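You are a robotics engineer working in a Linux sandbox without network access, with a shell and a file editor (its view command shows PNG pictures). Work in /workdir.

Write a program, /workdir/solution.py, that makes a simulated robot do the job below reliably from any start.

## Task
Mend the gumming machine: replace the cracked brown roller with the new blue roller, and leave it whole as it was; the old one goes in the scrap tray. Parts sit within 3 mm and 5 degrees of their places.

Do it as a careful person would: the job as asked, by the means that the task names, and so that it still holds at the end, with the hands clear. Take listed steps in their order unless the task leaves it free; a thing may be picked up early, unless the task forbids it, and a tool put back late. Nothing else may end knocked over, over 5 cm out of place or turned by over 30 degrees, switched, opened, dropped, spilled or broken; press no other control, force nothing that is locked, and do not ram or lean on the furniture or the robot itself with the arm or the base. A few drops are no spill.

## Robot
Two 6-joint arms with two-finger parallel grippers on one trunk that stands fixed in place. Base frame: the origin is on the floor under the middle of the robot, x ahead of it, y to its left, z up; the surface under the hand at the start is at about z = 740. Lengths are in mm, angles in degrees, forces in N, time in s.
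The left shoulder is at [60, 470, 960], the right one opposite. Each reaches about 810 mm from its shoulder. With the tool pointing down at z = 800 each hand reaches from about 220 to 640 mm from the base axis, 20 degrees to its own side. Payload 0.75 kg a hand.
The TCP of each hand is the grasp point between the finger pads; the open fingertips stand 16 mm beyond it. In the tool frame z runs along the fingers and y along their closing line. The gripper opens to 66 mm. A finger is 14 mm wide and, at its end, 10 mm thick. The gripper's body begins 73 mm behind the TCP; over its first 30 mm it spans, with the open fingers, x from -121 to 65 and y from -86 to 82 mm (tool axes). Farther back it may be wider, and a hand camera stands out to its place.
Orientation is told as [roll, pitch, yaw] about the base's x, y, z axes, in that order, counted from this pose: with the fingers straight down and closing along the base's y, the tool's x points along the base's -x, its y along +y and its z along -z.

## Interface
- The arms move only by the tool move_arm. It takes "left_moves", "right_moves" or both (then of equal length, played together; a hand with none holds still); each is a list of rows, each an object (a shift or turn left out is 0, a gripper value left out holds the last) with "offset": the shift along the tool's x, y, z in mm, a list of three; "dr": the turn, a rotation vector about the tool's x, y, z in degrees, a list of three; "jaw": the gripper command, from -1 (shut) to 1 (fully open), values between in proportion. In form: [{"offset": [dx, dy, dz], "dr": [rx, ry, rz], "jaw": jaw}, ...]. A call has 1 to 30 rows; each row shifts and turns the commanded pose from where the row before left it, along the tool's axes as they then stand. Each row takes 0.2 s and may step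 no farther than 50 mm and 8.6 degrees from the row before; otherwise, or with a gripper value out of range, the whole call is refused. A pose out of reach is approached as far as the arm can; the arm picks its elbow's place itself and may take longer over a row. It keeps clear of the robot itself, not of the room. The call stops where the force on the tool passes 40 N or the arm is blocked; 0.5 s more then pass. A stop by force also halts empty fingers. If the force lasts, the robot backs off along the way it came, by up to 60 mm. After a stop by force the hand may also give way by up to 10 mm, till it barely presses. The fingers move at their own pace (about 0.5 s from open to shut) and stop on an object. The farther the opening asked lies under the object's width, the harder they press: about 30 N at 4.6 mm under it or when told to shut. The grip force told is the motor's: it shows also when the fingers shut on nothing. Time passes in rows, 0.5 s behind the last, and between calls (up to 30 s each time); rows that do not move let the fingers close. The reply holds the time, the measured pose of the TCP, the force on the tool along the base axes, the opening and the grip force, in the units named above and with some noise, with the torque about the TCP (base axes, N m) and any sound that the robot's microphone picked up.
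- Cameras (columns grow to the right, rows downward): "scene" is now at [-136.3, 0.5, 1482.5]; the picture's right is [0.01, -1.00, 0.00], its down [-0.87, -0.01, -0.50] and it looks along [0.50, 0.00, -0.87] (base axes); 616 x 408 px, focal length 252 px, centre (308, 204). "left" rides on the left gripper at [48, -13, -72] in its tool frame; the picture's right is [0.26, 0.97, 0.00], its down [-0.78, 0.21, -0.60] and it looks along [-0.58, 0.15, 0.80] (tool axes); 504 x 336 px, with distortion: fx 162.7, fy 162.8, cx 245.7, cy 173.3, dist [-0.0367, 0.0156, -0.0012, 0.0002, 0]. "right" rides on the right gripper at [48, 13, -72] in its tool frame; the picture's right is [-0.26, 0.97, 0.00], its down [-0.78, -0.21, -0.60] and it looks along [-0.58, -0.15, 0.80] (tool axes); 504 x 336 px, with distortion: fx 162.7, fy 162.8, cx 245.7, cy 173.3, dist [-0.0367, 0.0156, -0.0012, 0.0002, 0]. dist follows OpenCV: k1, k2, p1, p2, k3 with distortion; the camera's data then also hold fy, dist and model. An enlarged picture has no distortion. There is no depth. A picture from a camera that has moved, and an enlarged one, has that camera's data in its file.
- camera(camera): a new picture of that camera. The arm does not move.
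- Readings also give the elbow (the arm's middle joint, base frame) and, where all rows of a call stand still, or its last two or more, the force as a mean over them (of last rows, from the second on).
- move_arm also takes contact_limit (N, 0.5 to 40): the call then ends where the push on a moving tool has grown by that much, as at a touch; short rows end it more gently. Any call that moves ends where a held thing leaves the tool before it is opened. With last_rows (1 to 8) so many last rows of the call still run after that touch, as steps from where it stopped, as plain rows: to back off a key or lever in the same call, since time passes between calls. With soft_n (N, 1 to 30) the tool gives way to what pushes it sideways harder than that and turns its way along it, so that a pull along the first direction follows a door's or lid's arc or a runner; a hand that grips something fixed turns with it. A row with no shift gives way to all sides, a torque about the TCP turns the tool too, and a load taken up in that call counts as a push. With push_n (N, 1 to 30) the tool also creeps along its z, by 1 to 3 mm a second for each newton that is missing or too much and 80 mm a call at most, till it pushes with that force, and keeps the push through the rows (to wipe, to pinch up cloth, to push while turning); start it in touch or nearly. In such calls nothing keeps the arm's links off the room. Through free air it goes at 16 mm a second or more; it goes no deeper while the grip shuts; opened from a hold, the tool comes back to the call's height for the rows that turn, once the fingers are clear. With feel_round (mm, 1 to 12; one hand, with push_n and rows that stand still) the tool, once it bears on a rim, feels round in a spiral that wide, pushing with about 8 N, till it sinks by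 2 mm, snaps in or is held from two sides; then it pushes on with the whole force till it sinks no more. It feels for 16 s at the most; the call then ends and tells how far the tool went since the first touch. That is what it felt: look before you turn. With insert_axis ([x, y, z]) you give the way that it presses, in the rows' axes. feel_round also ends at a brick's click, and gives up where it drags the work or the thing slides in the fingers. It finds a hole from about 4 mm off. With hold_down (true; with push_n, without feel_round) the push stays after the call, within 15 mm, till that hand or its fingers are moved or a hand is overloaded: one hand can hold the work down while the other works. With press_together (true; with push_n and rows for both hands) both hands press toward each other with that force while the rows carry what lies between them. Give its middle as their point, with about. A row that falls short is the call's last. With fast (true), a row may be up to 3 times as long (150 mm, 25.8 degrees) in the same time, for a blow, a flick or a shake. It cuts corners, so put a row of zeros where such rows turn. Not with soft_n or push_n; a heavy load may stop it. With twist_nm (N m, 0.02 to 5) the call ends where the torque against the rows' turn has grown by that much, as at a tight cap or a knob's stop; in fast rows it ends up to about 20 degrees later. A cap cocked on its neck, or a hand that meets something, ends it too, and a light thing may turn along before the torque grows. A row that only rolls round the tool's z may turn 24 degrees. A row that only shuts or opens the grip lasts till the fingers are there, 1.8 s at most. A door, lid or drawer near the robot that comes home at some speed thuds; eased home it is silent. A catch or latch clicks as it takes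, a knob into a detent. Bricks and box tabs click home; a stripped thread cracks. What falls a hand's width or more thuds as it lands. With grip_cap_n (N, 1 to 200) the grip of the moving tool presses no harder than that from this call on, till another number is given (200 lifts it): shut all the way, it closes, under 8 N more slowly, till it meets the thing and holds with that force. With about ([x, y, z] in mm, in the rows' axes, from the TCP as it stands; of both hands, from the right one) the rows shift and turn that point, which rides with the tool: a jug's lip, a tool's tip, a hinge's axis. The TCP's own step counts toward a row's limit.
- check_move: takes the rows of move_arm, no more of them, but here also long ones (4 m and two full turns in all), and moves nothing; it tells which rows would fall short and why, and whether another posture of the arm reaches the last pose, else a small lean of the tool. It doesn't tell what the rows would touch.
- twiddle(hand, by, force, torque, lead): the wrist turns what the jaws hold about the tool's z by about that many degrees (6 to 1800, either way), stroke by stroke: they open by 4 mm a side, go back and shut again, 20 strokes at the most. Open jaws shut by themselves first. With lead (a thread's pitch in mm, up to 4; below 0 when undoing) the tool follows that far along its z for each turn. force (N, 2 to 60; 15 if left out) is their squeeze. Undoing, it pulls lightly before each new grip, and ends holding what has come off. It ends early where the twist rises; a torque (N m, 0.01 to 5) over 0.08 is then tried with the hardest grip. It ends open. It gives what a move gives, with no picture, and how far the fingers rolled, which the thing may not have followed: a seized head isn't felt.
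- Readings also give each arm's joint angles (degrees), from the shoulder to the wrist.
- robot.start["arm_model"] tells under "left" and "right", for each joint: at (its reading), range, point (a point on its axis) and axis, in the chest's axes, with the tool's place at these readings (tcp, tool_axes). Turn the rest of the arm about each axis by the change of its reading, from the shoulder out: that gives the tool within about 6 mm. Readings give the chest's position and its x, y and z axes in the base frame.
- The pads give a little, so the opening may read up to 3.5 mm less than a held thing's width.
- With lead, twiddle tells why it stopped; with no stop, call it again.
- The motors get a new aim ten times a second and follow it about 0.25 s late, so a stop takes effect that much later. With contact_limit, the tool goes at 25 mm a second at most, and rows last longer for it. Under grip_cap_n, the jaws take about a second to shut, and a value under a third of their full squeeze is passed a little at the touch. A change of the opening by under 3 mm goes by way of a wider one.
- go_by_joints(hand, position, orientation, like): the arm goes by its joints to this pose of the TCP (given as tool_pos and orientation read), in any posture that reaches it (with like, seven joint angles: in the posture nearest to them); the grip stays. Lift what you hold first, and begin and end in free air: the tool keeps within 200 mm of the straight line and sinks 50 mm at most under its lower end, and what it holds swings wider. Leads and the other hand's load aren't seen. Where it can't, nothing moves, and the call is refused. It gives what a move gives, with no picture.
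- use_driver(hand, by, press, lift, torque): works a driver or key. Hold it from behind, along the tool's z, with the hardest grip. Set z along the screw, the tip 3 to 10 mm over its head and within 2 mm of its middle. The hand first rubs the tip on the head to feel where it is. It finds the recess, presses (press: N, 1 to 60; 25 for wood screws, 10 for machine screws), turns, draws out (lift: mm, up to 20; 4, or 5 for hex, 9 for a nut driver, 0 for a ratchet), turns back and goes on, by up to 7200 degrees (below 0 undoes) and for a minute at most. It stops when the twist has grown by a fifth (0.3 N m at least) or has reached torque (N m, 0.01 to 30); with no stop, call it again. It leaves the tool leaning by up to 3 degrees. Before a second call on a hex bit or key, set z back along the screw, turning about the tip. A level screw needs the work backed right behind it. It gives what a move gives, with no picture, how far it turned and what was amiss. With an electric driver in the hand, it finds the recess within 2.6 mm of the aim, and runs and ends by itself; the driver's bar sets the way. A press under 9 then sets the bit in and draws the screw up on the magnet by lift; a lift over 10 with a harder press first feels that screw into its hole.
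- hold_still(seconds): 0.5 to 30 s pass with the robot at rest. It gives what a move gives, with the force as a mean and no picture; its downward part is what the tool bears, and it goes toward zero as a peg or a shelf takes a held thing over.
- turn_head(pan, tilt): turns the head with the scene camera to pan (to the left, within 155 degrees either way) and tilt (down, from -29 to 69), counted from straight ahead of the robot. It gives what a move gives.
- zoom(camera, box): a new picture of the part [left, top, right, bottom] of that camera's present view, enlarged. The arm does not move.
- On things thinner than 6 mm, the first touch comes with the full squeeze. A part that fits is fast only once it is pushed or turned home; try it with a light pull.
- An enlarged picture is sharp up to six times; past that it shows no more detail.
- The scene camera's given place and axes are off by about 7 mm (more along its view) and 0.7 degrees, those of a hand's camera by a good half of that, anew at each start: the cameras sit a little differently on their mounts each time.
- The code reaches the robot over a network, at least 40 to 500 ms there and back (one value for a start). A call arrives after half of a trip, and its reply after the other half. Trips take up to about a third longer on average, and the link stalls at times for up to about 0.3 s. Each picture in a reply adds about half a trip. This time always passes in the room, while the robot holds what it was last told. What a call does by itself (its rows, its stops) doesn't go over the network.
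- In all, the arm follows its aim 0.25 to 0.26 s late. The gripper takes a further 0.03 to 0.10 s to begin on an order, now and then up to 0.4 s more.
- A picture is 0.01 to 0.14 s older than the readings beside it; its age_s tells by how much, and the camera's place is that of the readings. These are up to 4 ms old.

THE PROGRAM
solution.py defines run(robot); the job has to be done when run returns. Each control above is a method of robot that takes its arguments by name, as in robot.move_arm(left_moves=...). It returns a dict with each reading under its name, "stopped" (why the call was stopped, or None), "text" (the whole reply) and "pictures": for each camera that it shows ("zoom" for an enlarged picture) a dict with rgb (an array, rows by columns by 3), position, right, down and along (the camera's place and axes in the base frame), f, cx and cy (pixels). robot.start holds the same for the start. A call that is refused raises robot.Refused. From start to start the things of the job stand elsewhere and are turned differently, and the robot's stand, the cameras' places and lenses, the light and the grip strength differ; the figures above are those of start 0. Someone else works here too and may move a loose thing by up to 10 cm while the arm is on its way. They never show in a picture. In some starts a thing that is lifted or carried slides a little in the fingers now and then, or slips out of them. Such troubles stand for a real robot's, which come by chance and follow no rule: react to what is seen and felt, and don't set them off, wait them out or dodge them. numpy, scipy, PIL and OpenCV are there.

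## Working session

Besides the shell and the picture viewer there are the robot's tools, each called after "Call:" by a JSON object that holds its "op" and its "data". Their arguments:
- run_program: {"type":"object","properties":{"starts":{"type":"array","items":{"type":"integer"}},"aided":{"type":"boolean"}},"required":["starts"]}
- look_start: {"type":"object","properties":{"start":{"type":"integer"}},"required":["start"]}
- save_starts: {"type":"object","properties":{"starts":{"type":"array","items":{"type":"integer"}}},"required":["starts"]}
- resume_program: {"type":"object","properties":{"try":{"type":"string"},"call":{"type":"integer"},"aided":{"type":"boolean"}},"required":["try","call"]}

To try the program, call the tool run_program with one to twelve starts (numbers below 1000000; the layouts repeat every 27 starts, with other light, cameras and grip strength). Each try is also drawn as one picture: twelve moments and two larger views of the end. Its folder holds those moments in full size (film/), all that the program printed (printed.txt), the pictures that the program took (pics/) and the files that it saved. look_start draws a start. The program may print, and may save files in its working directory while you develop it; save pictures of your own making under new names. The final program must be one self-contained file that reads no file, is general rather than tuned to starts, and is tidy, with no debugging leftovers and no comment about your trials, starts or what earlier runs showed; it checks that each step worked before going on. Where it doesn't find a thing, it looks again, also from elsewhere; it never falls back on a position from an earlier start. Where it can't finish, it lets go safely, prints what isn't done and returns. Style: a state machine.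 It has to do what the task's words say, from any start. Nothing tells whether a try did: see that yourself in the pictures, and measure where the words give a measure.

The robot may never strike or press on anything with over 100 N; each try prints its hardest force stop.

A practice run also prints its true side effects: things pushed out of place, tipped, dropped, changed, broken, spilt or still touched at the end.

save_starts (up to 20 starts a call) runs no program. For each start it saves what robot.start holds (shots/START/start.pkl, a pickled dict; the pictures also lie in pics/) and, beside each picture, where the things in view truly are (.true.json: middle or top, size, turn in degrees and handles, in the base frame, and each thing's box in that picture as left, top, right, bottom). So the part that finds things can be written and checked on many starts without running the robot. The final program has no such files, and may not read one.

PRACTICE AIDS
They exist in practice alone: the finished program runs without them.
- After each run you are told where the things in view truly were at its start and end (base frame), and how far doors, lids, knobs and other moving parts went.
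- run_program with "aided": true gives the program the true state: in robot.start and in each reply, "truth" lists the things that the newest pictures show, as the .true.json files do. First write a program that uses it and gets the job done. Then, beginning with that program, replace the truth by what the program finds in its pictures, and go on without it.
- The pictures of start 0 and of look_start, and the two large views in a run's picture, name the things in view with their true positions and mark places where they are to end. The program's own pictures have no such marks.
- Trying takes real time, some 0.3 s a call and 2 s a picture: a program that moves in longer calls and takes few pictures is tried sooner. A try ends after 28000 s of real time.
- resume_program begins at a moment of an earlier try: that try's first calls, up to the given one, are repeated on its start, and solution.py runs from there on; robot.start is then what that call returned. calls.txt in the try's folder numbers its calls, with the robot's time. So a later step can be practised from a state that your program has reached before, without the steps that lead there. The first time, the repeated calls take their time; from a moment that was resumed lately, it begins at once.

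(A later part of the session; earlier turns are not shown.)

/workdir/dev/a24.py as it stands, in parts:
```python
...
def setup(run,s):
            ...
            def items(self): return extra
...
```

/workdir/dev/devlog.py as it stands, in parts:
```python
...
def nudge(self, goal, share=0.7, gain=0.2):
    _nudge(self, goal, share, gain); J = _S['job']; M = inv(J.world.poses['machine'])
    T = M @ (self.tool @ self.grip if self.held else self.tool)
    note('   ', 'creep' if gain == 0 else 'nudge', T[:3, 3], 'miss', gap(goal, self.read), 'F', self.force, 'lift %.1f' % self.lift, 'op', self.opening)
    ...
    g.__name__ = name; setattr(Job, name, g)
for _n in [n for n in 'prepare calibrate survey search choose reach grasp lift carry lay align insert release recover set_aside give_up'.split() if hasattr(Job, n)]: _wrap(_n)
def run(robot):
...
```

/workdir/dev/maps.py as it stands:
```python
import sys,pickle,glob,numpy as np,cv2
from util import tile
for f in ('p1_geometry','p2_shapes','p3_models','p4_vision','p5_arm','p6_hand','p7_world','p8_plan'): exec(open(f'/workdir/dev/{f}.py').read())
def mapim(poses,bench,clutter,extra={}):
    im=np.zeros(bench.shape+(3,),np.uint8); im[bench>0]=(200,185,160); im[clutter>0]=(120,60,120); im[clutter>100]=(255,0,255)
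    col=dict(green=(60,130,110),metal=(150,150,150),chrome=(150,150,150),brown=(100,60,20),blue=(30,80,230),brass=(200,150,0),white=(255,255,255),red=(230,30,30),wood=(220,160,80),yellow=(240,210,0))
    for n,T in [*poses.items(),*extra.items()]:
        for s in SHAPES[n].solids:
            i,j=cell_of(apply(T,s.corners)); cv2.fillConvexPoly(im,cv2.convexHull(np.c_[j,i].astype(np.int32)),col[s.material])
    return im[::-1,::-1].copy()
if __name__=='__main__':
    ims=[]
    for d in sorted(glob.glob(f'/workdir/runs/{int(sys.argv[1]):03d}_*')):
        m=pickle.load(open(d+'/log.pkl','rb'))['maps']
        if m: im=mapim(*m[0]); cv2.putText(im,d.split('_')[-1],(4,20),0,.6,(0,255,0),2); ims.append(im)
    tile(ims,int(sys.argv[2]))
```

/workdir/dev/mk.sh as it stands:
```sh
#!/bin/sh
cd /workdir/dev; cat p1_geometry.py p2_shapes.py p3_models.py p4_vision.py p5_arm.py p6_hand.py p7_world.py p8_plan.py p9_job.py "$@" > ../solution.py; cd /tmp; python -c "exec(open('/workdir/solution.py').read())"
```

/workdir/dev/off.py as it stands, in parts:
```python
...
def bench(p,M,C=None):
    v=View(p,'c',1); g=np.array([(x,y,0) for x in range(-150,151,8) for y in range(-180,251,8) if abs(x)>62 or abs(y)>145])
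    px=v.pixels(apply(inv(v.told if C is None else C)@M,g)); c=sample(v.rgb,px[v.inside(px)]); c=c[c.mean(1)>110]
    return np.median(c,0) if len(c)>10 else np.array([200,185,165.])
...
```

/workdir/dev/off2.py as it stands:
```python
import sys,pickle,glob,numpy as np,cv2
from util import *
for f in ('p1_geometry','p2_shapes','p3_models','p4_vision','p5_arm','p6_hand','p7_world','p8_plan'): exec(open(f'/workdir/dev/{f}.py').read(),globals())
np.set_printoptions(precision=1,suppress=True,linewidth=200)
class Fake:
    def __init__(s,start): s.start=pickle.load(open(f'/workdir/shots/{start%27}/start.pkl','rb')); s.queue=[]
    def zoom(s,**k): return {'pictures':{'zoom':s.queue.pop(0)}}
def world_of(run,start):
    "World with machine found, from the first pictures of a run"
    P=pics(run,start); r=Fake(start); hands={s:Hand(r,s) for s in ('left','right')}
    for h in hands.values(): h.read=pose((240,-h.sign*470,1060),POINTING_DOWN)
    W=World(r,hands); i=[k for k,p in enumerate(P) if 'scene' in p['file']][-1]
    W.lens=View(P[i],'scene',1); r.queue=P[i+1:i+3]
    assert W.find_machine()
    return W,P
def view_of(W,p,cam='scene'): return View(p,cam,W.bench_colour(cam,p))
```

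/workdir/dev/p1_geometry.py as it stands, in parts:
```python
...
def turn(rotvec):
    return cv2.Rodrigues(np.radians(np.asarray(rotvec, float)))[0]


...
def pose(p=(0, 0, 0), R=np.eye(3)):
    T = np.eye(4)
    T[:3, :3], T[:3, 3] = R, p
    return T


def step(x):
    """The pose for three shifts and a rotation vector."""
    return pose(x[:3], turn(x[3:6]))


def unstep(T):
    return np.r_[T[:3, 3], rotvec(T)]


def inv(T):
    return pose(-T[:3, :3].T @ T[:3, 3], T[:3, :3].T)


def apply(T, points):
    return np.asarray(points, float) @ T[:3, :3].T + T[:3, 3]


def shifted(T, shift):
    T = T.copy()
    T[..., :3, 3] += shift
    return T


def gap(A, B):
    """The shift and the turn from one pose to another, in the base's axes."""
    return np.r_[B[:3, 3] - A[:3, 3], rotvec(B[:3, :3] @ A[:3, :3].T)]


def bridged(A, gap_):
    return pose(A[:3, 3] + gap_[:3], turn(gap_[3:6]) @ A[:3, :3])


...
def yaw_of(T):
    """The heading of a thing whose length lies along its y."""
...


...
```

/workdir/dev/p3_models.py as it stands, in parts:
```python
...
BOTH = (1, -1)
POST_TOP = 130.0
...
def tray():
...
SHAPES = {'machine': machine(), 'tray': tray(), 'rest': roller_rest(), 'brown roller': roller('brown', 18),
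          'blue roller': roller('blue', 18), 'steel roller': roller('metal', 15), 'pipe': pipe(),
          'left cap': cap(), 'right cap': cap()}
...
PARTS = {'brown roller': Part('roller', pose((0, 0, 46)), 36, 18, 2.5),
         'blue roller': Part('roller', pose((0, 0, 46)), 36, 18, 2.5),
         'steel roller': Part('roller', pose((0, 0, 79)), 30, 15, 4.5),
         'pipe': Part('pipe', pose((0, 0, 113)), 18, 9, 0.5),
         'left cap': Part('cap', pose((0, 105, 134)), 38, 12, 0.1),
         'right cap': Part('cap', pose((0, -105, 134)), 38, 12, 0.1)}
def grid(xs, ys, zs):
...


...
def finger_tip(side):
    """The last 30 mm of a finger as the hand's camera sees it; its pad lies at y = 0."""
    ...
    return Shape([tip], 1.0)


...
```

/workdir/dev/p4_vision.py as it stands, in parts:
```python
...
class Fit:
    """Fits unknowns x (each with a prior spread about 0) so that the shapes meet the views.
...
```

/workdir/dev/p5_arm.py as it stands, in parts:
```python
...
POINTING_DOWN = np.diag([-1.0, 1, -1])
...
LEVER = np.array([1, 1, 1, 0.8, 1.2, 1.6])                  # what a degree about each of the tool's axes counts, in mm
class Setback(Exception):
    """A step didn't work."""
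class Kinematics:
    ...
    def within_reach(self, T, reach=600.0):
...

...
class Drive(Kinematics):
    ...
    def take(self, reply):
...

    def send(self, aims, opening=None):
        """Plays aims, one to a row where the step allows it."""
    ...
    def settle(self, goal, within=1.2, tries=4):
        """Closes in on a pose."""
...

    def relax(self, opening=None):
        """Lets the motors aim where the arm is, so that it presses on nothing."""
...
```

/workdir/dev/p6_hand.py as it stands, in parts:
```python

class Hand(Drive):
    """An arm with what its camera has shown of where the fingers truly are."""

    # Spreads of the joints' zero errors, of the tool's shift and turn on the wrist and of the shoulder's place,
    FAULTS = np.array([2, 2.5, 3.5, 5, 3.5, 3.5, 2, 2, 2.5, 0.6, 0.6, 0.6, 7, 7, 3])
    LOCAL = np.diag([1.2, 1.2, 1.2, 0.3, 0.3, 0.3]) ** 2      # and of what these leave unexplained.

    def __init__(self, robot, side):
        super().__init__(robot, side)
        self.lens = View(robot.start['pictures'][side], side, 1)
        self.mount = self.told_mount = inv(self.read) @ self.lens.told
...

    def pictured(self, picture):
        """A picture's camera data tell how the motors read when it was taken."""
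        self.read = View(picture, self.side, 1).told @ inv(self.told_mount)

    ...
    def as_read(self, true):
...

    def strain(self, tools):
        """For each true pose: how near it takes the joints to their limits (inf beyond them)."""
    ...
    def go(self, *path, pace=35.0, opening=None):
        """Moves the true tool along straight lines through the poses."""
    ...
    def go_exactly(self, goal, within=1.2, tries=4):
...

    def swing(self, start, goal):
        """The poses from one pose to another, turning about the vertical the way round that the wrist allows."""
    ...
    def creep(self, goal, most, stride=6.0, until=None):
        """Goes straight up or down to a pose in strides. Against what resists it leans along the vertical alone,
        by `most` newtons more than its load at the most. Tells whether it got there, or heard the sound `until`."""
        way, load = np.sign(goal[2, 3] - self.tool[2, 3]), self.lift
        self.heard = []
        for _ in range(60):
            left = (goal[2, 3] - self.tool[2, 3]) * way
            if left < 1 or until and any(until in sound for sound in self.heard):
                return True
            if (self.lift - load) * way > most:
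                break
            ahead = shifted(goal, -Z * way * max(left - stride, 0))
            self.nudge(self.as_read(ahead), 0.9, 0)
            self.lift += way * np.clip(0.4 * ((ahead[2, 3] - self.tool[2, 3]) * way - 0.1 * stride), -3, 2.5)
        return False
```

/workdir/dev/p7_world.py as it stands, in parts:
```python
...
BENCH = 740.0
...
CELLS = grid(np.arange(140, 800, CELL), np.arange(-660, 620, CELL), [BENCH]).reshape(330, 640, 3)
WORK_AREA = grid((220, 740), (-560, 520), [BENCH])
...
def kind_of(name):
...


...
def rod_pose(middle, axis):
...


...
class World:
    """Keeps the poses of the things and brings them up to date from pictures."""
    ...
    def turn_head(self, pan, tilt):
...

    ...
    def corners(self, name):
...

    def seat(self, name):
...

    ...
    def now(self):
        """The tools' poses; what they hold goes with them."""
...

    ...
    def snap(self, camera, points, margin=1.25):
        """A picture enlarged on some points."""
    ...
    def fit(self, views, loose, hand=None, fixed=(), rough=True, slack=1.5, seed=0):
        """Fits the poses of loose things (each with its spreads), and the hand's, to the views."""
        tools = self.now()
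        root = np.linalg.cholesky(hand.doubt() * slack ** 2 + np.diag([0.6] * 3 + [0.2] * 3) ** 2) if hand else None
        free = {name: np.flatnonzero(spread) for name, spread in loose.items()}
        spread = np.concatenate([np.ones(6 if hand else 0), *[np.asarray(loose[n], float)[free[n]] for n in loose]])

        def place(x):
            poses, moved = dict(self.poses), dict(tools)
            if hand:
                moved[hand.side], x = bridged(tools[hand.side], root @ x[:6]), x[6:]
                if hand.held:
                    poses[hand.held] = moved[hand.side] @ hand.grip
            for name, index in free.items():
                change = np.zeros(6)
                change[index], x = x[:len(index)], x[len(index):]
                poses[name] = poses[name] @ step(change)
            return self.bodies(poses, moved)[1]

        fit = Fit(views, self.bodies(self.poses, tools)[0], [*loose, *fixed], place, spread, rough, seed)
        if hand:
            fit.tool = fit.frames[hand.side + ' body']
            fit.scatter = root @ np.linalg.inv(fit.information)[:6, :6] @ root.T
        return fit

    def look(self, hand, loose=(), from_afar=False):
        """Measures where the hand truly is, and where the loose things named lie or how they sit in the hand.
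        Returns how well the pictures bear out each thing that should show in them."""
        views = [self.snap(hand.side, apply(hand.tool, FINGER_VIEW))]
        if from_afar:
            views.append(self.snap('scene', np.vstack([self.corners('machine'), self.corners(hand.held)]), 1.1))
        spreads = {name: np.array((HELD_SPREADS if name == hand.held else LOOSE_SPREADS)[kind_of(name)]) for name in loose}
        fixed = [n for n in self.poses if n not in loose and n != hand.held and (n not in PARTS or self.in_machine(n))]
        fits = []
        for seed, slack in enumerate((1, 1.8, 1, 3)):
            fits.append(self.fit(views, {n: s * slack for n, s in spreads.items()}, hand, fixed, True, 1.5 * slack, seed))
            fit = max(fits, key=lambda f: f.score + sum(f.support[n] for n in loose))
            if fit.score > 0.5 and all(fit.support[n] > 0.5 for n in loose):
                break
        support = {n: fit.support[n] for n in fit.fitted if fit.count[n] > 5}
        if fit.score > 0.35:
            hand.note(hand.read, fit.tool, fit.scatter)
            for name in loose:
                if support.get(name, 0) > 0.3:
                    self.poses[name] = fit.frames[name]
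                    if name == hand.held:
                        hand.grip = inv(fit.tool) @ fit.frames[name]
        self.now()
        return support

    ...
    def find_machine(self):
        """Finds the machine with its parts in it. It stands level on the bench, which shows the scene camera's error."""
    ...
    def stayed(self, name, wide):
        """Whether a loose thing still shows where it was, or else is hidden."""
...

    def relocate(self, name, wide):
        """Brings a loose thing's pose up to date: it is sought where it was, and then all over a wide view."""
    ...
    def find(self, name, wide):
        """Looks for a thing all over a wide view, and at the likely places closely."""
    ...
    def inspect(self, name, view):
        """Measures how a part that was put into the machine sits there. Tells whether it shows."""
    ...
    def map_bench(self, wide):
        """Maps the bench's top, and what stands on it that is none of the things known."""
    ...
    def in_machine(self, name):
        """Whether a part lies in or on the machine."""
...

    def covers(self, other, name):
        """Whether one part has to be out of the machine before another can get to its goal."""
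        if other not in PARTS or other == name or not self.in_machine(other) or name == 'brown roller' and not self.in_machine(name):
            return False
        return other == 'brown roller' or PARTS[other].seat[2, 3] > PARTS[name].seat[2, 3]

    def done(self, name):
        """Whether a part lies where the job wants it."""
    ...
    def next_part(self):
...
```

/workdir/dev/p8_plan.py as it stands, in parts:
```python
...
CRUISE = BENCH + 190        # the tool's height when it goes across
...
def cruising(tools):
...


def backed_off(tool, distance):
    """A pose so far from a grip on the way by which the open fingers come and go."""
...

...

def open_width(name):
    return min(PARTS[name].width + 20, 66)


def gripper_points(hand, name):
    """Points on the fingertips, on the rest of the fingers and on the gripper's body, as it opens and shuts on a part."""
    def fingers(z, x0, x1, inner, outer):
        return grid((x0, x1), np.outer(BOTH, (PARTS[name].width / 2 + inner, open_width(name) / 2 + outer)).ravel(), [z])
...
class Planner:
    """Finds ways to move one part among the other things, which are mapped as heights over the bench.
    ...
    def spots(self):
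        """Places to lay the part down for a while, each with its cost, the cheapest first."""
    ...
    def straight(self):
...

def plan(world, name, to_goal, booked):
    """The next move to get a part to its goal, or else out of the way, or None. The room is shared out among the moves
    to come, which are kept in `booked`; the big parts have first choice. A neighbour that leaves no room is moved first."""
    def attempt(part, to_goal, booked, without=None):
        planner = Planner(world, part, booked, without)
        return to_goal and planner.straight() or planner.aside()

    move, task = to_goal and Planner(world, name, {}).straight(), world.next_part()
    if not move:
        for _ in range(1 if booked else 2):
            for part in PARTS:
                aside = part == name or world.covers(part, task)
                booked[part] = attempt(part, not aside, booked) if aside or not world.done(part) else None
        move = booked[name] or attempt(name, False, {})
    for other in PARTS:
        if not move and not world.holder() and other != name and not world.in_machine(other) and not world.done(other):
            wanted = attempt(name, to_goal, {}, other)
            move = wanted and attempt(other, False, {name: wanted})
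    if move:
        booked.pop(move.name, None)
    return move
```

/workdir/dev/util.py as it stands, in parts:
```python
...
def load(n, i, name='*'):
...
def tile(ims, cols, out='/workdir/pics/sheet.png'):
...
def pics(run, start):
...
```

```bash
cd /workdir/dev; cp p9_job.py old/p9_job_v1.py; cat > p9_job.py <<'EOF'


# ---------------------------------------------------------------- the job

MOST_MOVES, MOST_SETBACKS = 50, 20


class Job:
    """A state machine: each state is a method that does one step, checks it and returns the next state."""

    def __init__(self, robot):
        self.robot = robot
        self.hands = {side: Hand(robot, side) for side in ('left', 'right')}
        self.world = World(robot, self.hands)
        self.move, self.booked, self.regrip = None, {}, False
        self.put_in, self.doubted = [], set()
        self.moves = self.setbacks = self.tries = 0

    def run(self):
        state = self.prepare
        while state:
            try:
                state = state()
            except (Setback, self.robot.Refused) as trouble:
                print(f'{state.__name__}: {trouble}')
                self.setbacks += 1
                state = None if state == self.give_up else self.recover if self.setbacks < MOST_SETBACKS else self.give_up

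    # ------------------------------------------------------------ helpers

    def travel(self, hand, goal, pace=35, opening=None):
        """Goes up, and then across to a pose or to over it."""
        above = cruising(hand.tool)
        hand.go(above, *hand.swing(above, cruising(goal)), pace=pace, opening=opening)

    def withdraw(self, hand):
        """Takes a hand out of the scene camera's way. A loaded one stays over the bench."""
        home = pose((240, -hand.sign * 470, 1060), POINTING_DOWN)
        if hand.held:
            yaws = np.arange(-180, 180, 15)
            spot = apply(self.world.poses['machine'], (-120, -hand.sign * 280, CRUISE - BENCH))
            homes = np.array([pose(spot, turn(Z * yaw) @ hand.tool[:3, :3]) for yaw in yaws])
            home = homes[np.argmin(hand.strain(homes) + 0.005 * np.abs(yaws))]
        if np.linalg.norm(hand.tool[:3, 3] - home[:3, 3]) > 40:
            self.travel(hand, home, 28 if hand.held else 45)

    def check_hold(self, hand, name):
        if not hand.fits(name):
            raise Setback(f"the {name} isn't between the fingers")

    def above_place(self, height):
        return shifted(self.move.place @ inv(self.move.hand.grip), Z * height)

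    def seating(self):
        return np.linalg.norm(self.move.place[:3, 3] - self.world.seat(self.move.name)[:3, 3]) < 1

    def entry_height(self):
        """How far over its seat a part hangs just clear of the posts."""
        part = PARTS[self.move.name]
        return POST_TOP + 3 + {'roller': 8, 'pipe': 9, 'cap': 12}[part.kind] - part.seat[2, 3]

    def look_at_load(self, *others):
        self.check_hold(self.move.hand, self.move.name)
        return self.world.look(self.move.hand, (self.move.name, *others), self.seating())

    def disturbed(self):
        """Whether one of the loose things seems to have been moved. Each may raise that doubt once in a move."""
        wide = self.world.snap('scene', WORK_AREA, 1)
        moved = {name for name in self.world.loose() if name in self.world.poses and name not in self.doubted
                 and name != self.move.name and not self.world.stayed(name, wide)}
        self.doubted |= moved
        return bool(moved)

    def missing(self):
        return [name for name in ('tray', *PARTS) if name not in self.world.poses]

    # ------------------------------------------------------------ states that find things

    def prepare(self):
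        for hand in self.hands.values():
            self.withdraw(hand)
        for pan, tilt in ((0, 50), (-12, 44), (12, 56)):
            self.world.turn_head(pan, tilt)
            if 'machine' in self.world.poses or self.world.find_machine():
                return self.calibrate
        print("The gumming machine isn't to be seen.")
        return self.give_up

    def calibrate(self):
        """Each hand's camera looks at its own fingers, for its place on the hand, and at the machine, for the arm's errors."""
        world = self.world
        for hand in self.hands.values():
            for aside, height in ((190, 250), (150, 230), (230, 220)):
                if not hand.calibrated:
                    goal = world.poses['machine'] @ pose((-40, -hand.sign * aside, height), turn(Z * 90 * hand.sign) @ POINTING_DOWN)
                    self.travel(hand, hand.within_reach(goal, 570), opening=66)
                    hand.calibrated = world.find_mount(hand) and world.look(hand).get('machine', 0) > 0.45
            self.withdraw(hand)
            if not hand.calibrated:
                raise Setback(f"the {hand.side} camera doesn't make out its fingers and the machine")
        return self.survey

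    def survey(self):
        """With the hands out of the way: are the things where they were left? If not, where?"""
        world = self.world
        for hand in self.hands.values():
            self.withdraw(hand)
        seated = [name for name in self.put_in if world.in_machine(name)]
        if seated and not world.holder():
            close = world.snap('scene', world.corners('machine'))
            for name in seated:
                if not world.inspect(name, close) and name == self.move.name:
                    del world.poses[name]
        wide = world.snap('scene', WORK_AREA, 1)
        for name in world.loose():
            if not (world.holder() and name in world.poses and world.stayed(name, wide)):
                world.relocate(name, wide)
        if not world.holder():
            world.map_bench(wide)
        return self.search if self.missing() else self.choose

    def search(self):
        """Looks for what is missing from other places, with the hands' cameras."""
        world = self.world
        for ahead, aside in ((-60, 130), (-60, 300), (60, 200), (-170, 200)):
            for hand in self.hands.values():
                goal = world.poses['machine'] @ pose((ahead, -hand.sign * aside, 240), turn(Z * 60 * hand.sign) @ POINTING_DOWN)
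                if self.missing() and not hand.held:
                    self.travel(hand, hand.within_reach(goal, 570))
                    wide = world.snap(hand.side, CELLS[::30, ::30].reshape(-1, 3))
                    for name in self.missing():
                        world.find(name, wide)
                    self.withdraw(hand)
        if self.missing():
            raise Setback('not found: ' + ', '.join(self.missing()))
        return self.choose

    # ------------------------------------------------------------ states that move a part

    def choose(self):
        """The next part that isn't where it belongs goes there, once those that lie over it are laid aside."""
        world = self.world
        task, holder = world.next_part(), world.holder()
        if task is None:
            print('The machine is whole again with the blue roller in it, and the brown one is in the scrap tray.')
            return None
        self.moves += 1
        if self.moves > MOST_MOVES:
            return self.give_up
        over = [other for other in PARTS if world.covers(other, task)]
        name = holder.held if holder else max(over, key=lambda other: round(world.poses[other][2, 3] / 10), default=task)
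        self.move = plan(world, name, name == task and not over and not self.regrip, self.booked)
        if self.move is None:
            raise Setback(f'no way is free to go on with the {name}')
        return self.carry if holder else self.reach

    def reach(self):
        """Brings the open hand over the part, looking on the way."""
        name, hand, world = self.move.name, self.move.hand, self.world
        hold, planned = self.move.taken @ self.move.grip, world.poses[name]
        for other in self.hands.values():
            if other is not hand:
                self.withdraw(other)
        self.travel(hand, backed_off(planned @ hold, 70), opening=66)
        seated = np.linalg.norm(planned[:3, 3] - world.seat(name)[:3, 3]) < 4
        for distance in (70, 30, 28):
            hand.go_exactly(backed_off(world.poses[name] @ hold, distance), 3, 2)
            before = inv(hand.tool) @ world.poses[name]
            if world.look(hand, () if seated else (name,)).get(name, 0) < 0.3:
                raise Setback(f"the {name} isn't where it was")
            if np.linalg.norm(gap(planned, world.poses[name]) * LEVER) > 8:
                return self.choose
            if distance < 50 and np.linalg.norm(unstep(inv(before) @ inv(hand.tool) @ world.poses[name]) * LEVER) < 2.5:
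                break
        return self.survey if not seated and self.disturbed() else self.grasp

    def grasp(self):
        name, hand = self.move.name, self.move.hand
        tool = self.world.poses[name] @ self.move.taken @ self.move.grip
        hand.send([hand.aim], open_width(name))
        hand.go(backed_off(tool, 5), pace=10)
        hand.settle(hand.as_read(backed_off(tool, 5)), 1.5, 3)
        hand.creep(tool, 3, 5)
        hand.send([hand.aim] * 2, 0)
        self.check_hold(hand, name)
        found, planned = inv(hand.tool) @ self.world.poses[name], inv(self.move.grip)
        hand.load(name, pose(found[:3, 3] * (1, 0, 1) + planned[:3, 3] * Y, planned[:3, :3]))
        return self.lift

    def lift(self):
        name, hand, world = self.move.name, self.move.hand, self.world
        world.now()
        height = 12
        if world.in_machine(name):
            height = max(world.seat(name)[2, 3] + self.entry_height() - world.poses[name][2, 3], 0) + 3
        if not hand.creep(shifted(hand.tool, Z * height), 18):
            raise Setback(f"the {name} doesn't come free")
        hand.go(cruising(shifted(hand.tool, Z * 10)), pace=20)
        self.check_hold(hand, name)
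        return self.carry

    def carry(self):
        """Brings the part over its place, and looks how it sits in the hand and whether the place is as it was."""
        name, hand, world = self.move.name, self.move.hand, self.world
        above, grip = self.above_place(self.entry_height() + 25 if self.seating() else 55), hand.grip
        self.travel(hand, above, 28)
        hand.go(above, pace=28)
        under = {other: world.poses[other] for other in ('tray', 'rest') if world.lies_on(self.move.place, other)}
        support = self.look_at_load(*under)
        for other, before in under.items():
            if support.get(other, 0) < 0.3 and other not in self.doubted:
                self.doubted.add(other)
                return self.survey
            self.move = self.move._replace(place=world.poses[other] @ inv(before) @ self.move.place)
        if np.linalg.norm(gap(grip, hand.grip) * LEVER) > 12 or not self.seating() and self.disturbed():
            return self.survey
        self.tries = 0
        return self.align if self.seating() else self.lay

    def lay(self):
        """Sets the part down by feel."""
        hand = self.move.hand
        hand.go(self.above_place(10), pace=12)
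        hand.settle(hand.as_read(self.above_place(10)), 2, 3)
        if hand.creep(self.above_place(-15), PARTS[self.move.name].weight + 1.5, 3):
            raise Setback(f'nothing bears the {self.move.name}')
        return self.release

    def align(self):
        """Hangs the part just over the slots."""
        name, hand = self.move.name, self.move.hand
        ends = np.outer(BOTH, Y) * (10 if kind_of(name) == 'cap' else 105)
        allowed = {'roller': (2.2, 1.2, 3), 'pipe': (1.1, 1, 2.5), 'cap': (1, 1.4, 2.5)}[kind_of(name)]
        for _ in range(5):
            hand.go_exactly(self.above_place(self.entry_height()), 0.9, 6)
            self.look_at_load()
            misses = apply(inv(shifted(self.move.place, Z * self.entry_height())) @ self.world.poses[name], ends) - ends
            if np.all(np.abs(misses) < allowed):
                break
        return self.insert

    def insert(self):
        """Lowers a rod till it bears, or presses a cap till it clicks. What catches on the way is lifted for another try."""
        name, hand = self.move.name, self.move.hand
        part, entry = PARTS[name], self.entry_height()
        entered = hand.creep(self.above_place(entry - 8), part.weight + 2.5, 3)
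        if entered and part.kind == 'cap':
            entered = hand.creep(self.above_place(-12), 22, 3, 'snap')
        elif entered and hand.creep(self.above_place(7), part.weight + 6):
            hand.settle(hand.as_read(self.above_place(7)), 0.9, 4)
            entered = not hand.creep(self.above_place(-8), part.weight + 3, 3)
        else:
            entered = False
        self.check_hold(hand, name)
        if entered:
            return self.release
        hand.creep(self.above_place(entry + 3), 15)
        self.tries += 1
        if self.tries > 4:
            self.regrip = True
            raise Setback(f"the {name} doesn't go in")
        self.look_at_load()
        return self.align

    def release(self):
        name, hand, world = self.move.name, self.move.hand, self.world
        world.now()
        free = (0, 1, 0, 0, 0, 0) if self.seating() else (1, 1, 0, 0, 0, 1)
        left = bridged(self.move.place, gap(self.move.place, world.poses[name]) * free)
        hand.let_go()
        world.poses[name] = rod_pose(left[:3, 3], left[:3, 1]) if kind_of(name) == 'roller' else left
        self.put_in = [other for other in self.put_in if other != name] + [name] * self.seating()
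        self.doubted, self.regrip = set(), False
        hand.go(backed_off(hand.tool, 35), pace=10)
        return self.survey

    # ------------------------------------------------------------ states after a setback

    def recover(self):
        """Gets the hands free and up, and forgets the place of a part that has left the fingers."""
        for hand in self.hands.values():
            hand.relax()
            if hand.held and not hand.fits(hand.held):
                del self.world.poses[hand.held]
                hand.load(None, None)
            if hand.held and not hand.creep(cruising(hand.tool), 18):
                self.world.now()
                hand.let_go()
            if not hand.held and self.move and hand is self.move.hand:
                hand.relax(open_width(self.move.name))
                hand.go(backed_off(hand.tool, 35), pace=10)
        return self.survey if all(hand.calibrated for hand in self.hands.values()) else self.prepare

    def give_up(self):
        """Sets down what is held, and takes the hands away."""
        print('Not done: ' + ', '.join(f'the {name}' for name in PARTS if not self.world.done(name)))
        hand = self.world.holder()
        if hand:
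            self.move = plan(self.world, hand.held, False, {})
            if self.move:
                self.travel(hand, self.above_place(55), 28)
                hand.go(self.above_place(30), pace=20)
            hand.creep(shifted(hand.tool, Z * (BENCH - hand.tool[2, 3])), PARTS[hand.held].weight + 2, 4)
            hand.let_go()
            hand.go(backed_off(hand.tool, 35), pace=10)
        for hand in self.hands.values():
            self.withdraw(hand)
        return None


def run(robot):
    Job(robot).run()
EOF
python - <<'EOF'
import re
p='/workdir/dev/p6_hand.py'; s=open(p).read()
s=s.replace('''    def pictured(self, picture):''','''    def load(self, name, grip):
        """Takes up that the hand holds a part, with this pose in the tool's frame, or nothing."""
        self.held, self.grip, self.loads = name, grip, self.loads + 1
        self.lift = self.weight()

    def weight(self):
        return PARTS[self.held].weight if self.held else 0.0

    def fits(self, name):
        """Whether the shut fingers stand as far apart as a part is wide."""
        return abs(self.opening + 1 - PARTS[name].width) < 4.5

    def let_go(self):
        self.lift = 0.0
        self.relax()
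        self.send([self.aim], open_width(self.held))
        self.load(None, None)

    def pictured(self, picture):''')
s=s.replace('''        way, load = np.sign(goal[2, 3] - self.tool[2, 3]), self.lift
        self.heard = []
        for _ in range(60):
            left = (goal[2, 3] - self.tool[2, 3]) * way
            if left < 1 or until and any(until in sound for sound in self.heard):
                return True
            if (self.lift - load) * way > most:
                break
            ahead = shifted(goal, -Z * way * max(left - stride, 0))
            self.nudge(self.as_read(ahead), 0.9, 0)
            self.lift += way * np.clip(0.4 * ((ahead[2, 3] - self.tool[2, 3]) * way - 0.1 * stride), -3, 2.5)
        return False''','''        way, self.heard = np.sign(goal[2, 3] - self.tool[2, 3]), []
        try:
            for _ in range(80):
                left = (goal[2, 3] - self.tool[2, 3]) * way
                if left < 1 or until and any(until in sound for sound in self.heard):
                    return True
                if (self.lift - self.weight()) * way > most:
                    break
                ahead = shifted(goal, -Z * way * max(left - stride, 0))
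                self.nudge(self.as_read(ahead), 0.9, 0)
                self.lift += way * np.clip(0.4 * ((ahead[2, 3] - self.tool[2, 3]) * way - 0.1 * stride), -3, 2.5)
            return False
        finally:
            self.lift = self.weight()''')
s=s.replace('''

class Hand(Drive):''','''

def open_width(name):
    return min(PARTS[name].width + 20, 66)


class Hand(Drive):''')
open(p,'w').write(s)
p='/workdir/dev/p8_plan.py'; s=open(p).read()
s=s.replace('''def open_width(name):
    return min(PARTS[name].width + 20, 66)


''','')
open(p,'w').write(s)
p='/workdir/dev/p7_world.py'; s=open(p).read()
s=s.replace('''    def look(self, hand, loose=(), from_afar=False):''','''    def find_mount(self, hand):
        """Measures from the fingertips in its picture where a hand's camera sits. Tells whether they showed."""
        view = self.snap(hand.side, apply(hand.tool, grid((-14, 14), (-45, 45), (-10, 20))))
        tips = {str(side): finger_tip(side) for side in BOTH}
        frames = {str(side): pose(Y * side * hand.opening / 2) for side in BOTH}
        fit = Fit([view], tips, list(tips), lambda x: {hand.side: step(x) @ hand.told_mount, **frames}, [4, 4, 4, 0.2, 0.2, 0.2])
        if fit.score > 0.4:
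            hand.mount = fit.frames[hand.side]
        return fit.score > 0.4

    def look(self, hand, loose=(), from_afar=False):''')
s=s.replace('''        free = {name: np.flatnonzero(spread) for name, spread in loose.items()}
        spread = np.concatenate([np.ones(6 if hand else 0), *[np.asarray(loose[n], float)[free[n]] for n in loose]])
''','''        loose = {name: np.take(spread, (0, 2, 1, 3, 5, 4) if abs(self.poses[name][2, 1]) > 0.8 else range(6))
                 for name, spread in loose.items()}
        free = {name: np.flatnonzero(spread) for name, spread in loose.items()}
        spread = np.concatenate([np.ones(6 if hand else 0), *[loose[name][free[name]] for name in loose]])
''')
s=s.replace('''    def covers(self, other, name):''','''    def loose(self):
        """The things that are neither in the machine nor in a hand."""
        return [name for name in ('tray', 'rest', *PARTS)
                if not self.in_machine(name) and all(hand.held != name for hand in self.hands.values())]

    def lies_on(self, T, name):
        """Whether a place is over the tray or the rest."""
        return name in self.poses and bool(np.all(np.abs(apply(inv(self.poses[name]), T[:3, 3])[:2]) < SHAPES[name].corners.max(0)[:2]))

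    def covers(self, other, name):''')
open(p,'w').write(s)
EOF
sed -i 's/recover set_aside give_up/recover give_up/' devlog.py
echo "MOST_MOVES, MOST_SETBACKS = 20, 4" > guards.py
./mk.sh devlog.py guards.py && echo ok; python a24.py v 15:3
```

```text
ok
  right cap    right  3.0 [   0 -103  151   90   -8    0] [-152 -119   29  150   -8    0] 3.5s
  left cap     right  2.8 [  0 104 152  90 -30   0] [  30 -181   30   90  -30    0] 1.3s
  pipe         right  2.4 [  0   2 123  90  -8   0] [-120   47   19   90   -8    0] 1.7s
3 riR:3 leR:3 piR:2 FAIL steel roller 10s
```

View /workdir/pics/sheet.png

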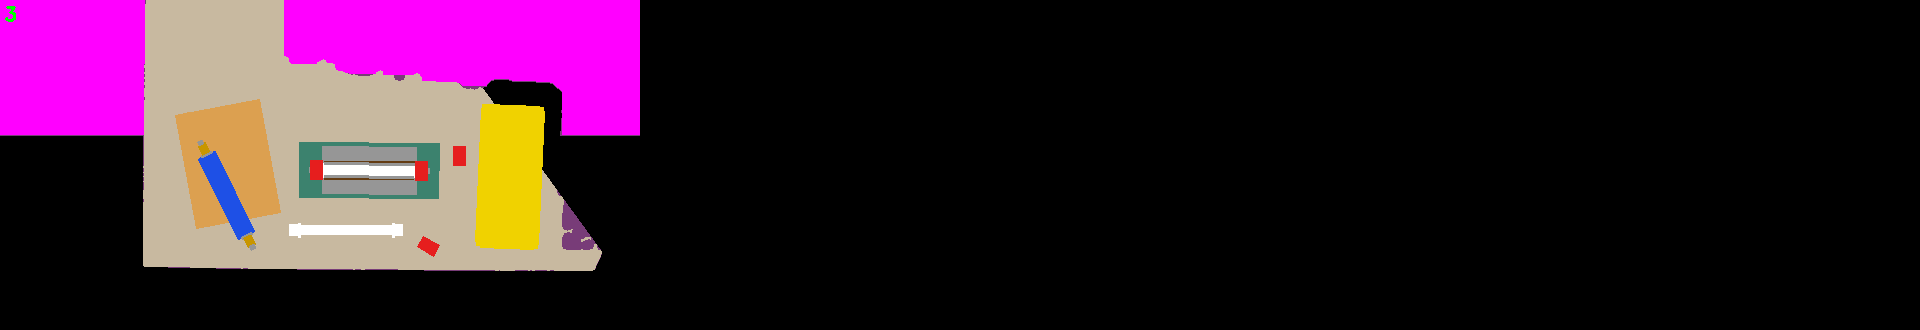

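```bash
cd /workdir/dev; cat > a25.py <<'EOF'
import sys
src=open('a24.py').read().split("if __name__")[0]; exec(src)
run,s=map(int,sys.argv[1].split(':')); W=setup(run,s); M=inv(W.poses['machine'])
for n,T in W.poses.items(): print(n,(M@T)[:3,3],'%.0f'%yaw_of(T))
print(W.poses['machine'][:3,3])
for name in sys.argv[2:]:
    P=Planner(W,name,{})
    print(name,'taking',P.taking.min((1,2)),'finishing',P.finishing.min(1))
    sp=P.spots(); print(len(sp),[(round(c,1),(M@T)[:2,3].round(),round(yaw_of(T))) for c,T in sp[:8]])
    m=P.aside(); print(m and (m.cost,m.hand.side,(M@m.place)[:3,3],yaw_of(m.place)))
EOF
python a25.py 15:3 "steel roller" "blue roller" "brown roller"; python -c "
from util import *
P=pics(15,3); z=[p for p in P if 'zoom' in p['file']]; tile([cv2.resize(z[6]['rgb'],None,fx=1.5,fy=1.5)],1,'/workdir/pics/a.png')"
```

```text
machine [0. 0. 0.] -0
brown roller [ 0.  0. 46.] -0
steel roller [ 0.  0. 79.] -0
pipe [  0.   0. 113.] -0
left cap [  0. 105. 134.] -0
right cap [   0. -105.  134.] -0
tray [ -10. -281.    0.] -92
rest [ 11. 283.   0.] 11
blue roller [-51.6 284.4  26.2] 116
[ 457.8 -119.5  740. ]
steel roller taking [inf  0.] finishing [inf  0.]
197 [(np.float64(6.0), array([-100.,    0.]), 0), (np.float64(6.0), array([-110.,    0.]), 0), (np.float64(6.0), array([-120.,    0.]), 0), (np.float64(6.0), array([-130.,    0.]), 0), (np.float64(6.0), array([-140.,    0.]), 0), (np.float64(6.1), array([-130.,  -15.]), 0), (np.float64(6.1), array([-120.,  -15.]), 0), (np.float64(6.1), array([-110.,  -15.]), 0)]
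(np.float64(8.588283772700391), 'right', array([-100.,    0.,   15.]), -0.0)
blue roller taking [ 1.6 10.2] finishing [inf 0.6]
205 [(0.0, array([-63., 269.]), 11), (0.0, array([ 11., 283.]), 11), (0.0, array([ 85., 297.]), 11), (np.float64(6.0), array([-110.,    0.]), 0), (np.float64(6.0), array([-120.,    0.]), 0), (np.float64(6.0), array([-130.,    0.]), 0), (np.float64(6.0), array([-100.,    0.]), 0), (np.float64(6.1), array([-130.,  -15.]), 0)]
(np.float64(9.058037252096229), 'left', array([-140.,   75.,   18.]), 180.0)
brown roller taking [inf 0.6] finishing [inf 1.4]
190 [(np.float64(6.0), array([-110.,    0.]), 0), (np.float64(6.0), array([-120.,    0.]), 0), (np.float64(6.0), array([-130.,    0.]), 0), (np.float64(6.0), array([-100.,    0.]), 0), (np.float64(6.1), array([-130.,  -15.]), 0), (np.float64(6.1), array([-120.,  -15.]), 0), (np.float64(6.1), array([-110.,  -15.]), 0), (np.float64(6.1), array([-110.,   15.]), 0)]
(np.float64(8.377849607655609), 'right', array([-110.,    0.,   18.]), -0.0)
```

View /workdir/pics/a.png

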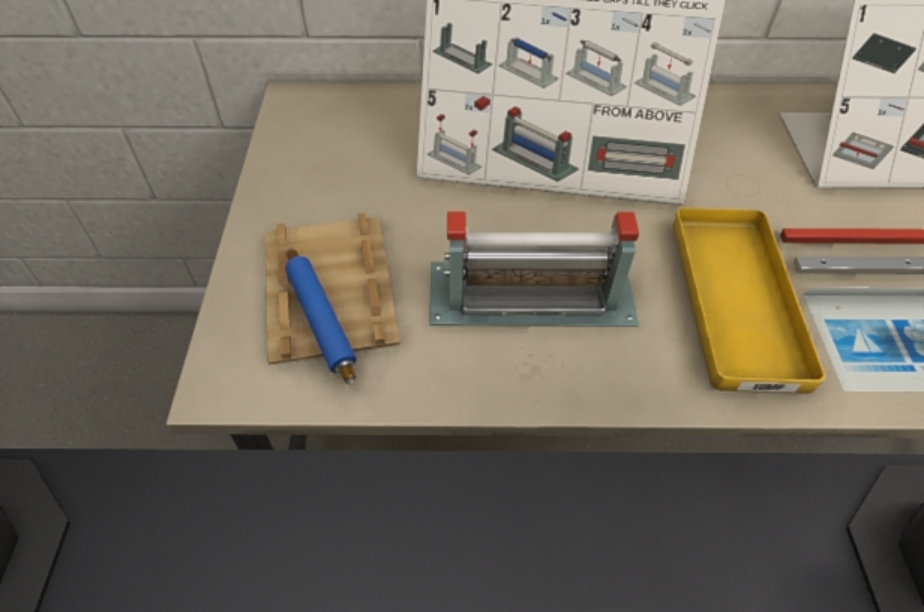

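```bash
cd /workdir/dev; cat > a26.py <<'EOF'
import sys
src=open('a24.py').read().split("if __name__")[0]; exec(src)
run,s=map(int,sys.argv[1].split(':')); W=setup(run,s); M=inv(W.poses['machine'])
d=lambda T: np.r_[(M@T)[:3,3],yaw_of(T),np.degrees(np.arcsin((M@T)[2,:2]))].round().astype(int)
booked={}
for k in range(2):
  for part in PARTS:
    aside=W.covers(part,'brown roller'); P=Planner(W,part,booked)
    m=booked[part]=(not aside) and P.straight() or P.aside()
    print(k,part,'take',P.taking.min((1,2)),'fin',P.finishing.min(1),m and (round(m.cost,1),m.hand.side,d(W.poses[m.name]@m.taken@m.grip),d(m.place@m.grip)))
EOF
python a26.py 15:3
```

```text
0 brown roller take [inf 0.6] fin [inf 1.4] (np.float64(2.6), 'right', array([ 0,  2, 52, 90, -8,  0]), array([  -8, -281,   28,   -2,   -8,    0]))
0 blue roller take [ 1.6 10.2] fin [inf 0.6] (np.float64(9.1), 'left', array([-61, 280,  32,  26,  -9,   0]), array([-140,   85,   24,  -90,   -8,    0]))
0 steel roller take [inf  0.] fin [inf  0.] (np.float64(18.7), 'right', array([  0,   1,  85,  90, -16,   0]), array([-90, -76,  21, -90, -16,   0]))
0 pipe take [3.3 0. ] fin [3.3 0. ] None
0 left cap take [1.  0.9] fin [1.  0.9] (np.float64(3.7), 'right', array([  0,  99, 149, -90,  25,   0]), array([  30, -186,   27,  -90,   25,    0]))
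0 right cap take [inf 0.5] fin [inf 0.5] (np.float64(3.3), 'right', array([   0, -103,  151,   90,   -8,    0]), array([-152, -134,   29,  150,   -8,    0]))
1 brown roller take [inf 0.6] fin [inf 1.4] (np.float64(2.6), 'right', array([ 0,  2, 52, 90, -8,  0]), array([  -8, -281,   28,   -2,   -8,    0]))
1 blue roller take [ 1.6 10.2] fin [inf 0.6] (np.float64(9.9), 'left', array([-61, 280,  32,  26,  -9,   0]), array([-140,  100,   24,  -90,   -8,    0]))
1 steel roller take [inf  0.] fin [inf  0.] (np.float64(17.9), 'right', array([ 0,  2, 85, 90, -8,  0]), array([-90, -62,  21, -90,  -8,   0]))
1 pipe take [3.3 0. ] fin [3.3 0. ] None
1 left cap take [1.  0.9] fin [1.  0.9] (np.float64(3.7), 'right', array([  0,  99, 149, -90,  25,   0]), array([  30, -186,   27,  -90,   25,    0]))
1 right cap take [inf 0.5] fin [inf 0.5] (np.float64(3.0), 'right', array([   0, -103,  151,   90,   -8,    0]), array([-152, -119,   29,  150,   -8,    0]))
```

```bash
cd /workdir/dev; python - <<'EOF'
p='p8_plan.py'; s=open(p).read()
i=s.index('def plan(world')
s=s[:i]+'''def attempt(world, name, to_goal, booked, without=None):
    planner = Planner(world, name, booked, without)
    return to_goal and planner.straight() or planner.aside()


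def share_out(world, name, booked):
    """Books a move for each part that has one to come; the part named is to be laid aside. If the bookings so far
    leave one without room, the rods get first choice in every order, and the best outcome is kept."""
    task = world.next_part()
    aside = [part for part in PARTS if part == name or world.covers(part, task)]
    parts = [part for part in PARTS if part in aside or not world.done(part)]

    def book(order, booked):
        booked = {part: move for part, move in booked.items() if part in parts}
        for part in order:
            booked[part] = attempt(world, part, part not in aside, booked)
        return booked

    def total(booked):
        return sum(move.cost ** 1.5 if move else 500 for move in booked.values())

    options = [book(parts, booked)] if booked else []
    if not options or not all(options[0].values()):
        first = book([part for part in parts if part == 'brown roller'], {})
        rods = [part for part in parts if part not in first and kind_of(part) != 'cap']
        options.append(book(parts, min((book(order, first) for order in itertools.permutations(rods)), key=total)))
    return min(options, key=total)


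def plan(world, name, to_goal, booked):
    """The next move to get a part to its goal, or else out of the way, or None. The moves to come are kept in `booked`.
    A neighbour that leaves no room is moved first."""
    move = to_goal and Planner(world, name, {}).straight()
    if not move:
        shared = share_out(world, name, booked)
        booked.clear()
        booked.update(shared)
        move = booked[name] or attempt(world, name, False, {})
    for other in PARTS:
        if not move and not world.holder() and other != name and not world.in_machine(other) and not world.done(other):
            wanted = attempt(world, name, to_goal, {}, other)
            move = wanted and attempt(world, other, False, {name: wanted})
    if move:
        booked.pop(move.name, None)
    return move
'''
open(p,'w').write(s)
EOF
(python a24.py v 15:3 > /tmp/o1.txt; python a24.py q 15:0 15:1 15:4 15:5 >> /tmp/o1.txt) & python a24.py q 14:2 15:6 15:7 15:8 15:9 15:10 > /tmp/o2.txt; wait; cat /tmp/o1.txt /tmp/o2.txt
```

```text
  right cap    right  2.9 [   0 -106  152   90  -30    0] [  30 -181   30   90  -30    0] 8.9s
  left cap     right  3.3 [  0 104 152  90 -30   0] [ -50 -181   30   90  -30    0] 1.2s
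  pipe         right  7.3 [  0   4 122  90   8   0] [-170  -86   18   90    8    0] 1.2s
  steel roller right  9.9 [ 0  2 85 90 -8  0] [-110   17   21   80   -8    0] 1.1s
  brown roller right  2.6 [ 0  2 52 90 -8  0] [  -8 -281   28   -2   -8    0] 0.1s
  blue roller  left  11.3 [ -53  284   32 -154   -7    0] [-150  193   24  -90   -8    0] 4.4s
  blue roller  right  2.6 [-150  208   24   90  -16    0] [  0  13  52  90 -16   0] 0.1s
  steel roller right  2.1 [-110   17   21   80   -8    0] [ 0  2 85 90 -8  0] 0.1s
  pipe         right  2.3 [-170  -86   18   90    8    0] [  0   4 122  90   8   0] 0.1s
  left cap     right  1.6 [ -50 -181   30   90  -30    0] [  0 104 152  90 -30   0] 0.1s
  right cap    right  1.4 [  30 -181   30   90  -30    0] [   0 -106  152   90  -30    0] 0.1s
3 riR:3 leR:3 piR:7 stR:10 brR:3 blL:11 blR:3 stR:2 piR:2 leR:2 riR:1 17s
0 riR:3 leR:6 piR:9 stR:11 brR:3 blL:12 blR:3 stR:3 piR:3 leR:3 riR:1 23s
1 riR:3 leL:3 piL:4 stL:3 brR:7 blL:9 stL:2 piL:2 leL:1 riR:1 21s
4 riR:3 leL:3 piR:5 stL:7 brR:3 blL:8 blL:5 stL:8 piR:3 leL:1 riR:1 16s
5 riR:3 leL:2 piR:3 stR:15 brR:2 blL:7 stR:3 piR:2 leL:1 riR:1 22s
2 riR:2 leL:2 piR:3 stL:14 brR:2 blL:6 stL:9 piR:2 leL:1 riR:0 24s
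6 riR:2 leL:3 piR:8 stL:4 brR:4 blL:16 stL:3 piL:3 leL:1 riR:1 20s
7 riR:2 leL:3 piR:5 stR:17 brR:2 blR:7 stR:4 piR:2 leL:1 riR:0 22s
8 riR:4 leL:2 piL:7 stL:4 brR:6 blL:5 stL:3 piL:2 leL:1 riR:2 21s
9 riR:3 leL:2 piR:6 stR:10 brR:2 blL:11 stR:3 piR:3 leL:1 riR:1 31s
10 riR:3 leL:2 piR:4 stR:16 brR:4 blL:7 stR:5 piR:2 leL:1 riR:1 31s
```

```bash
cd /workdir/dev; ./mk.sh devlog.py guards.py
```

```text
(no output)
```

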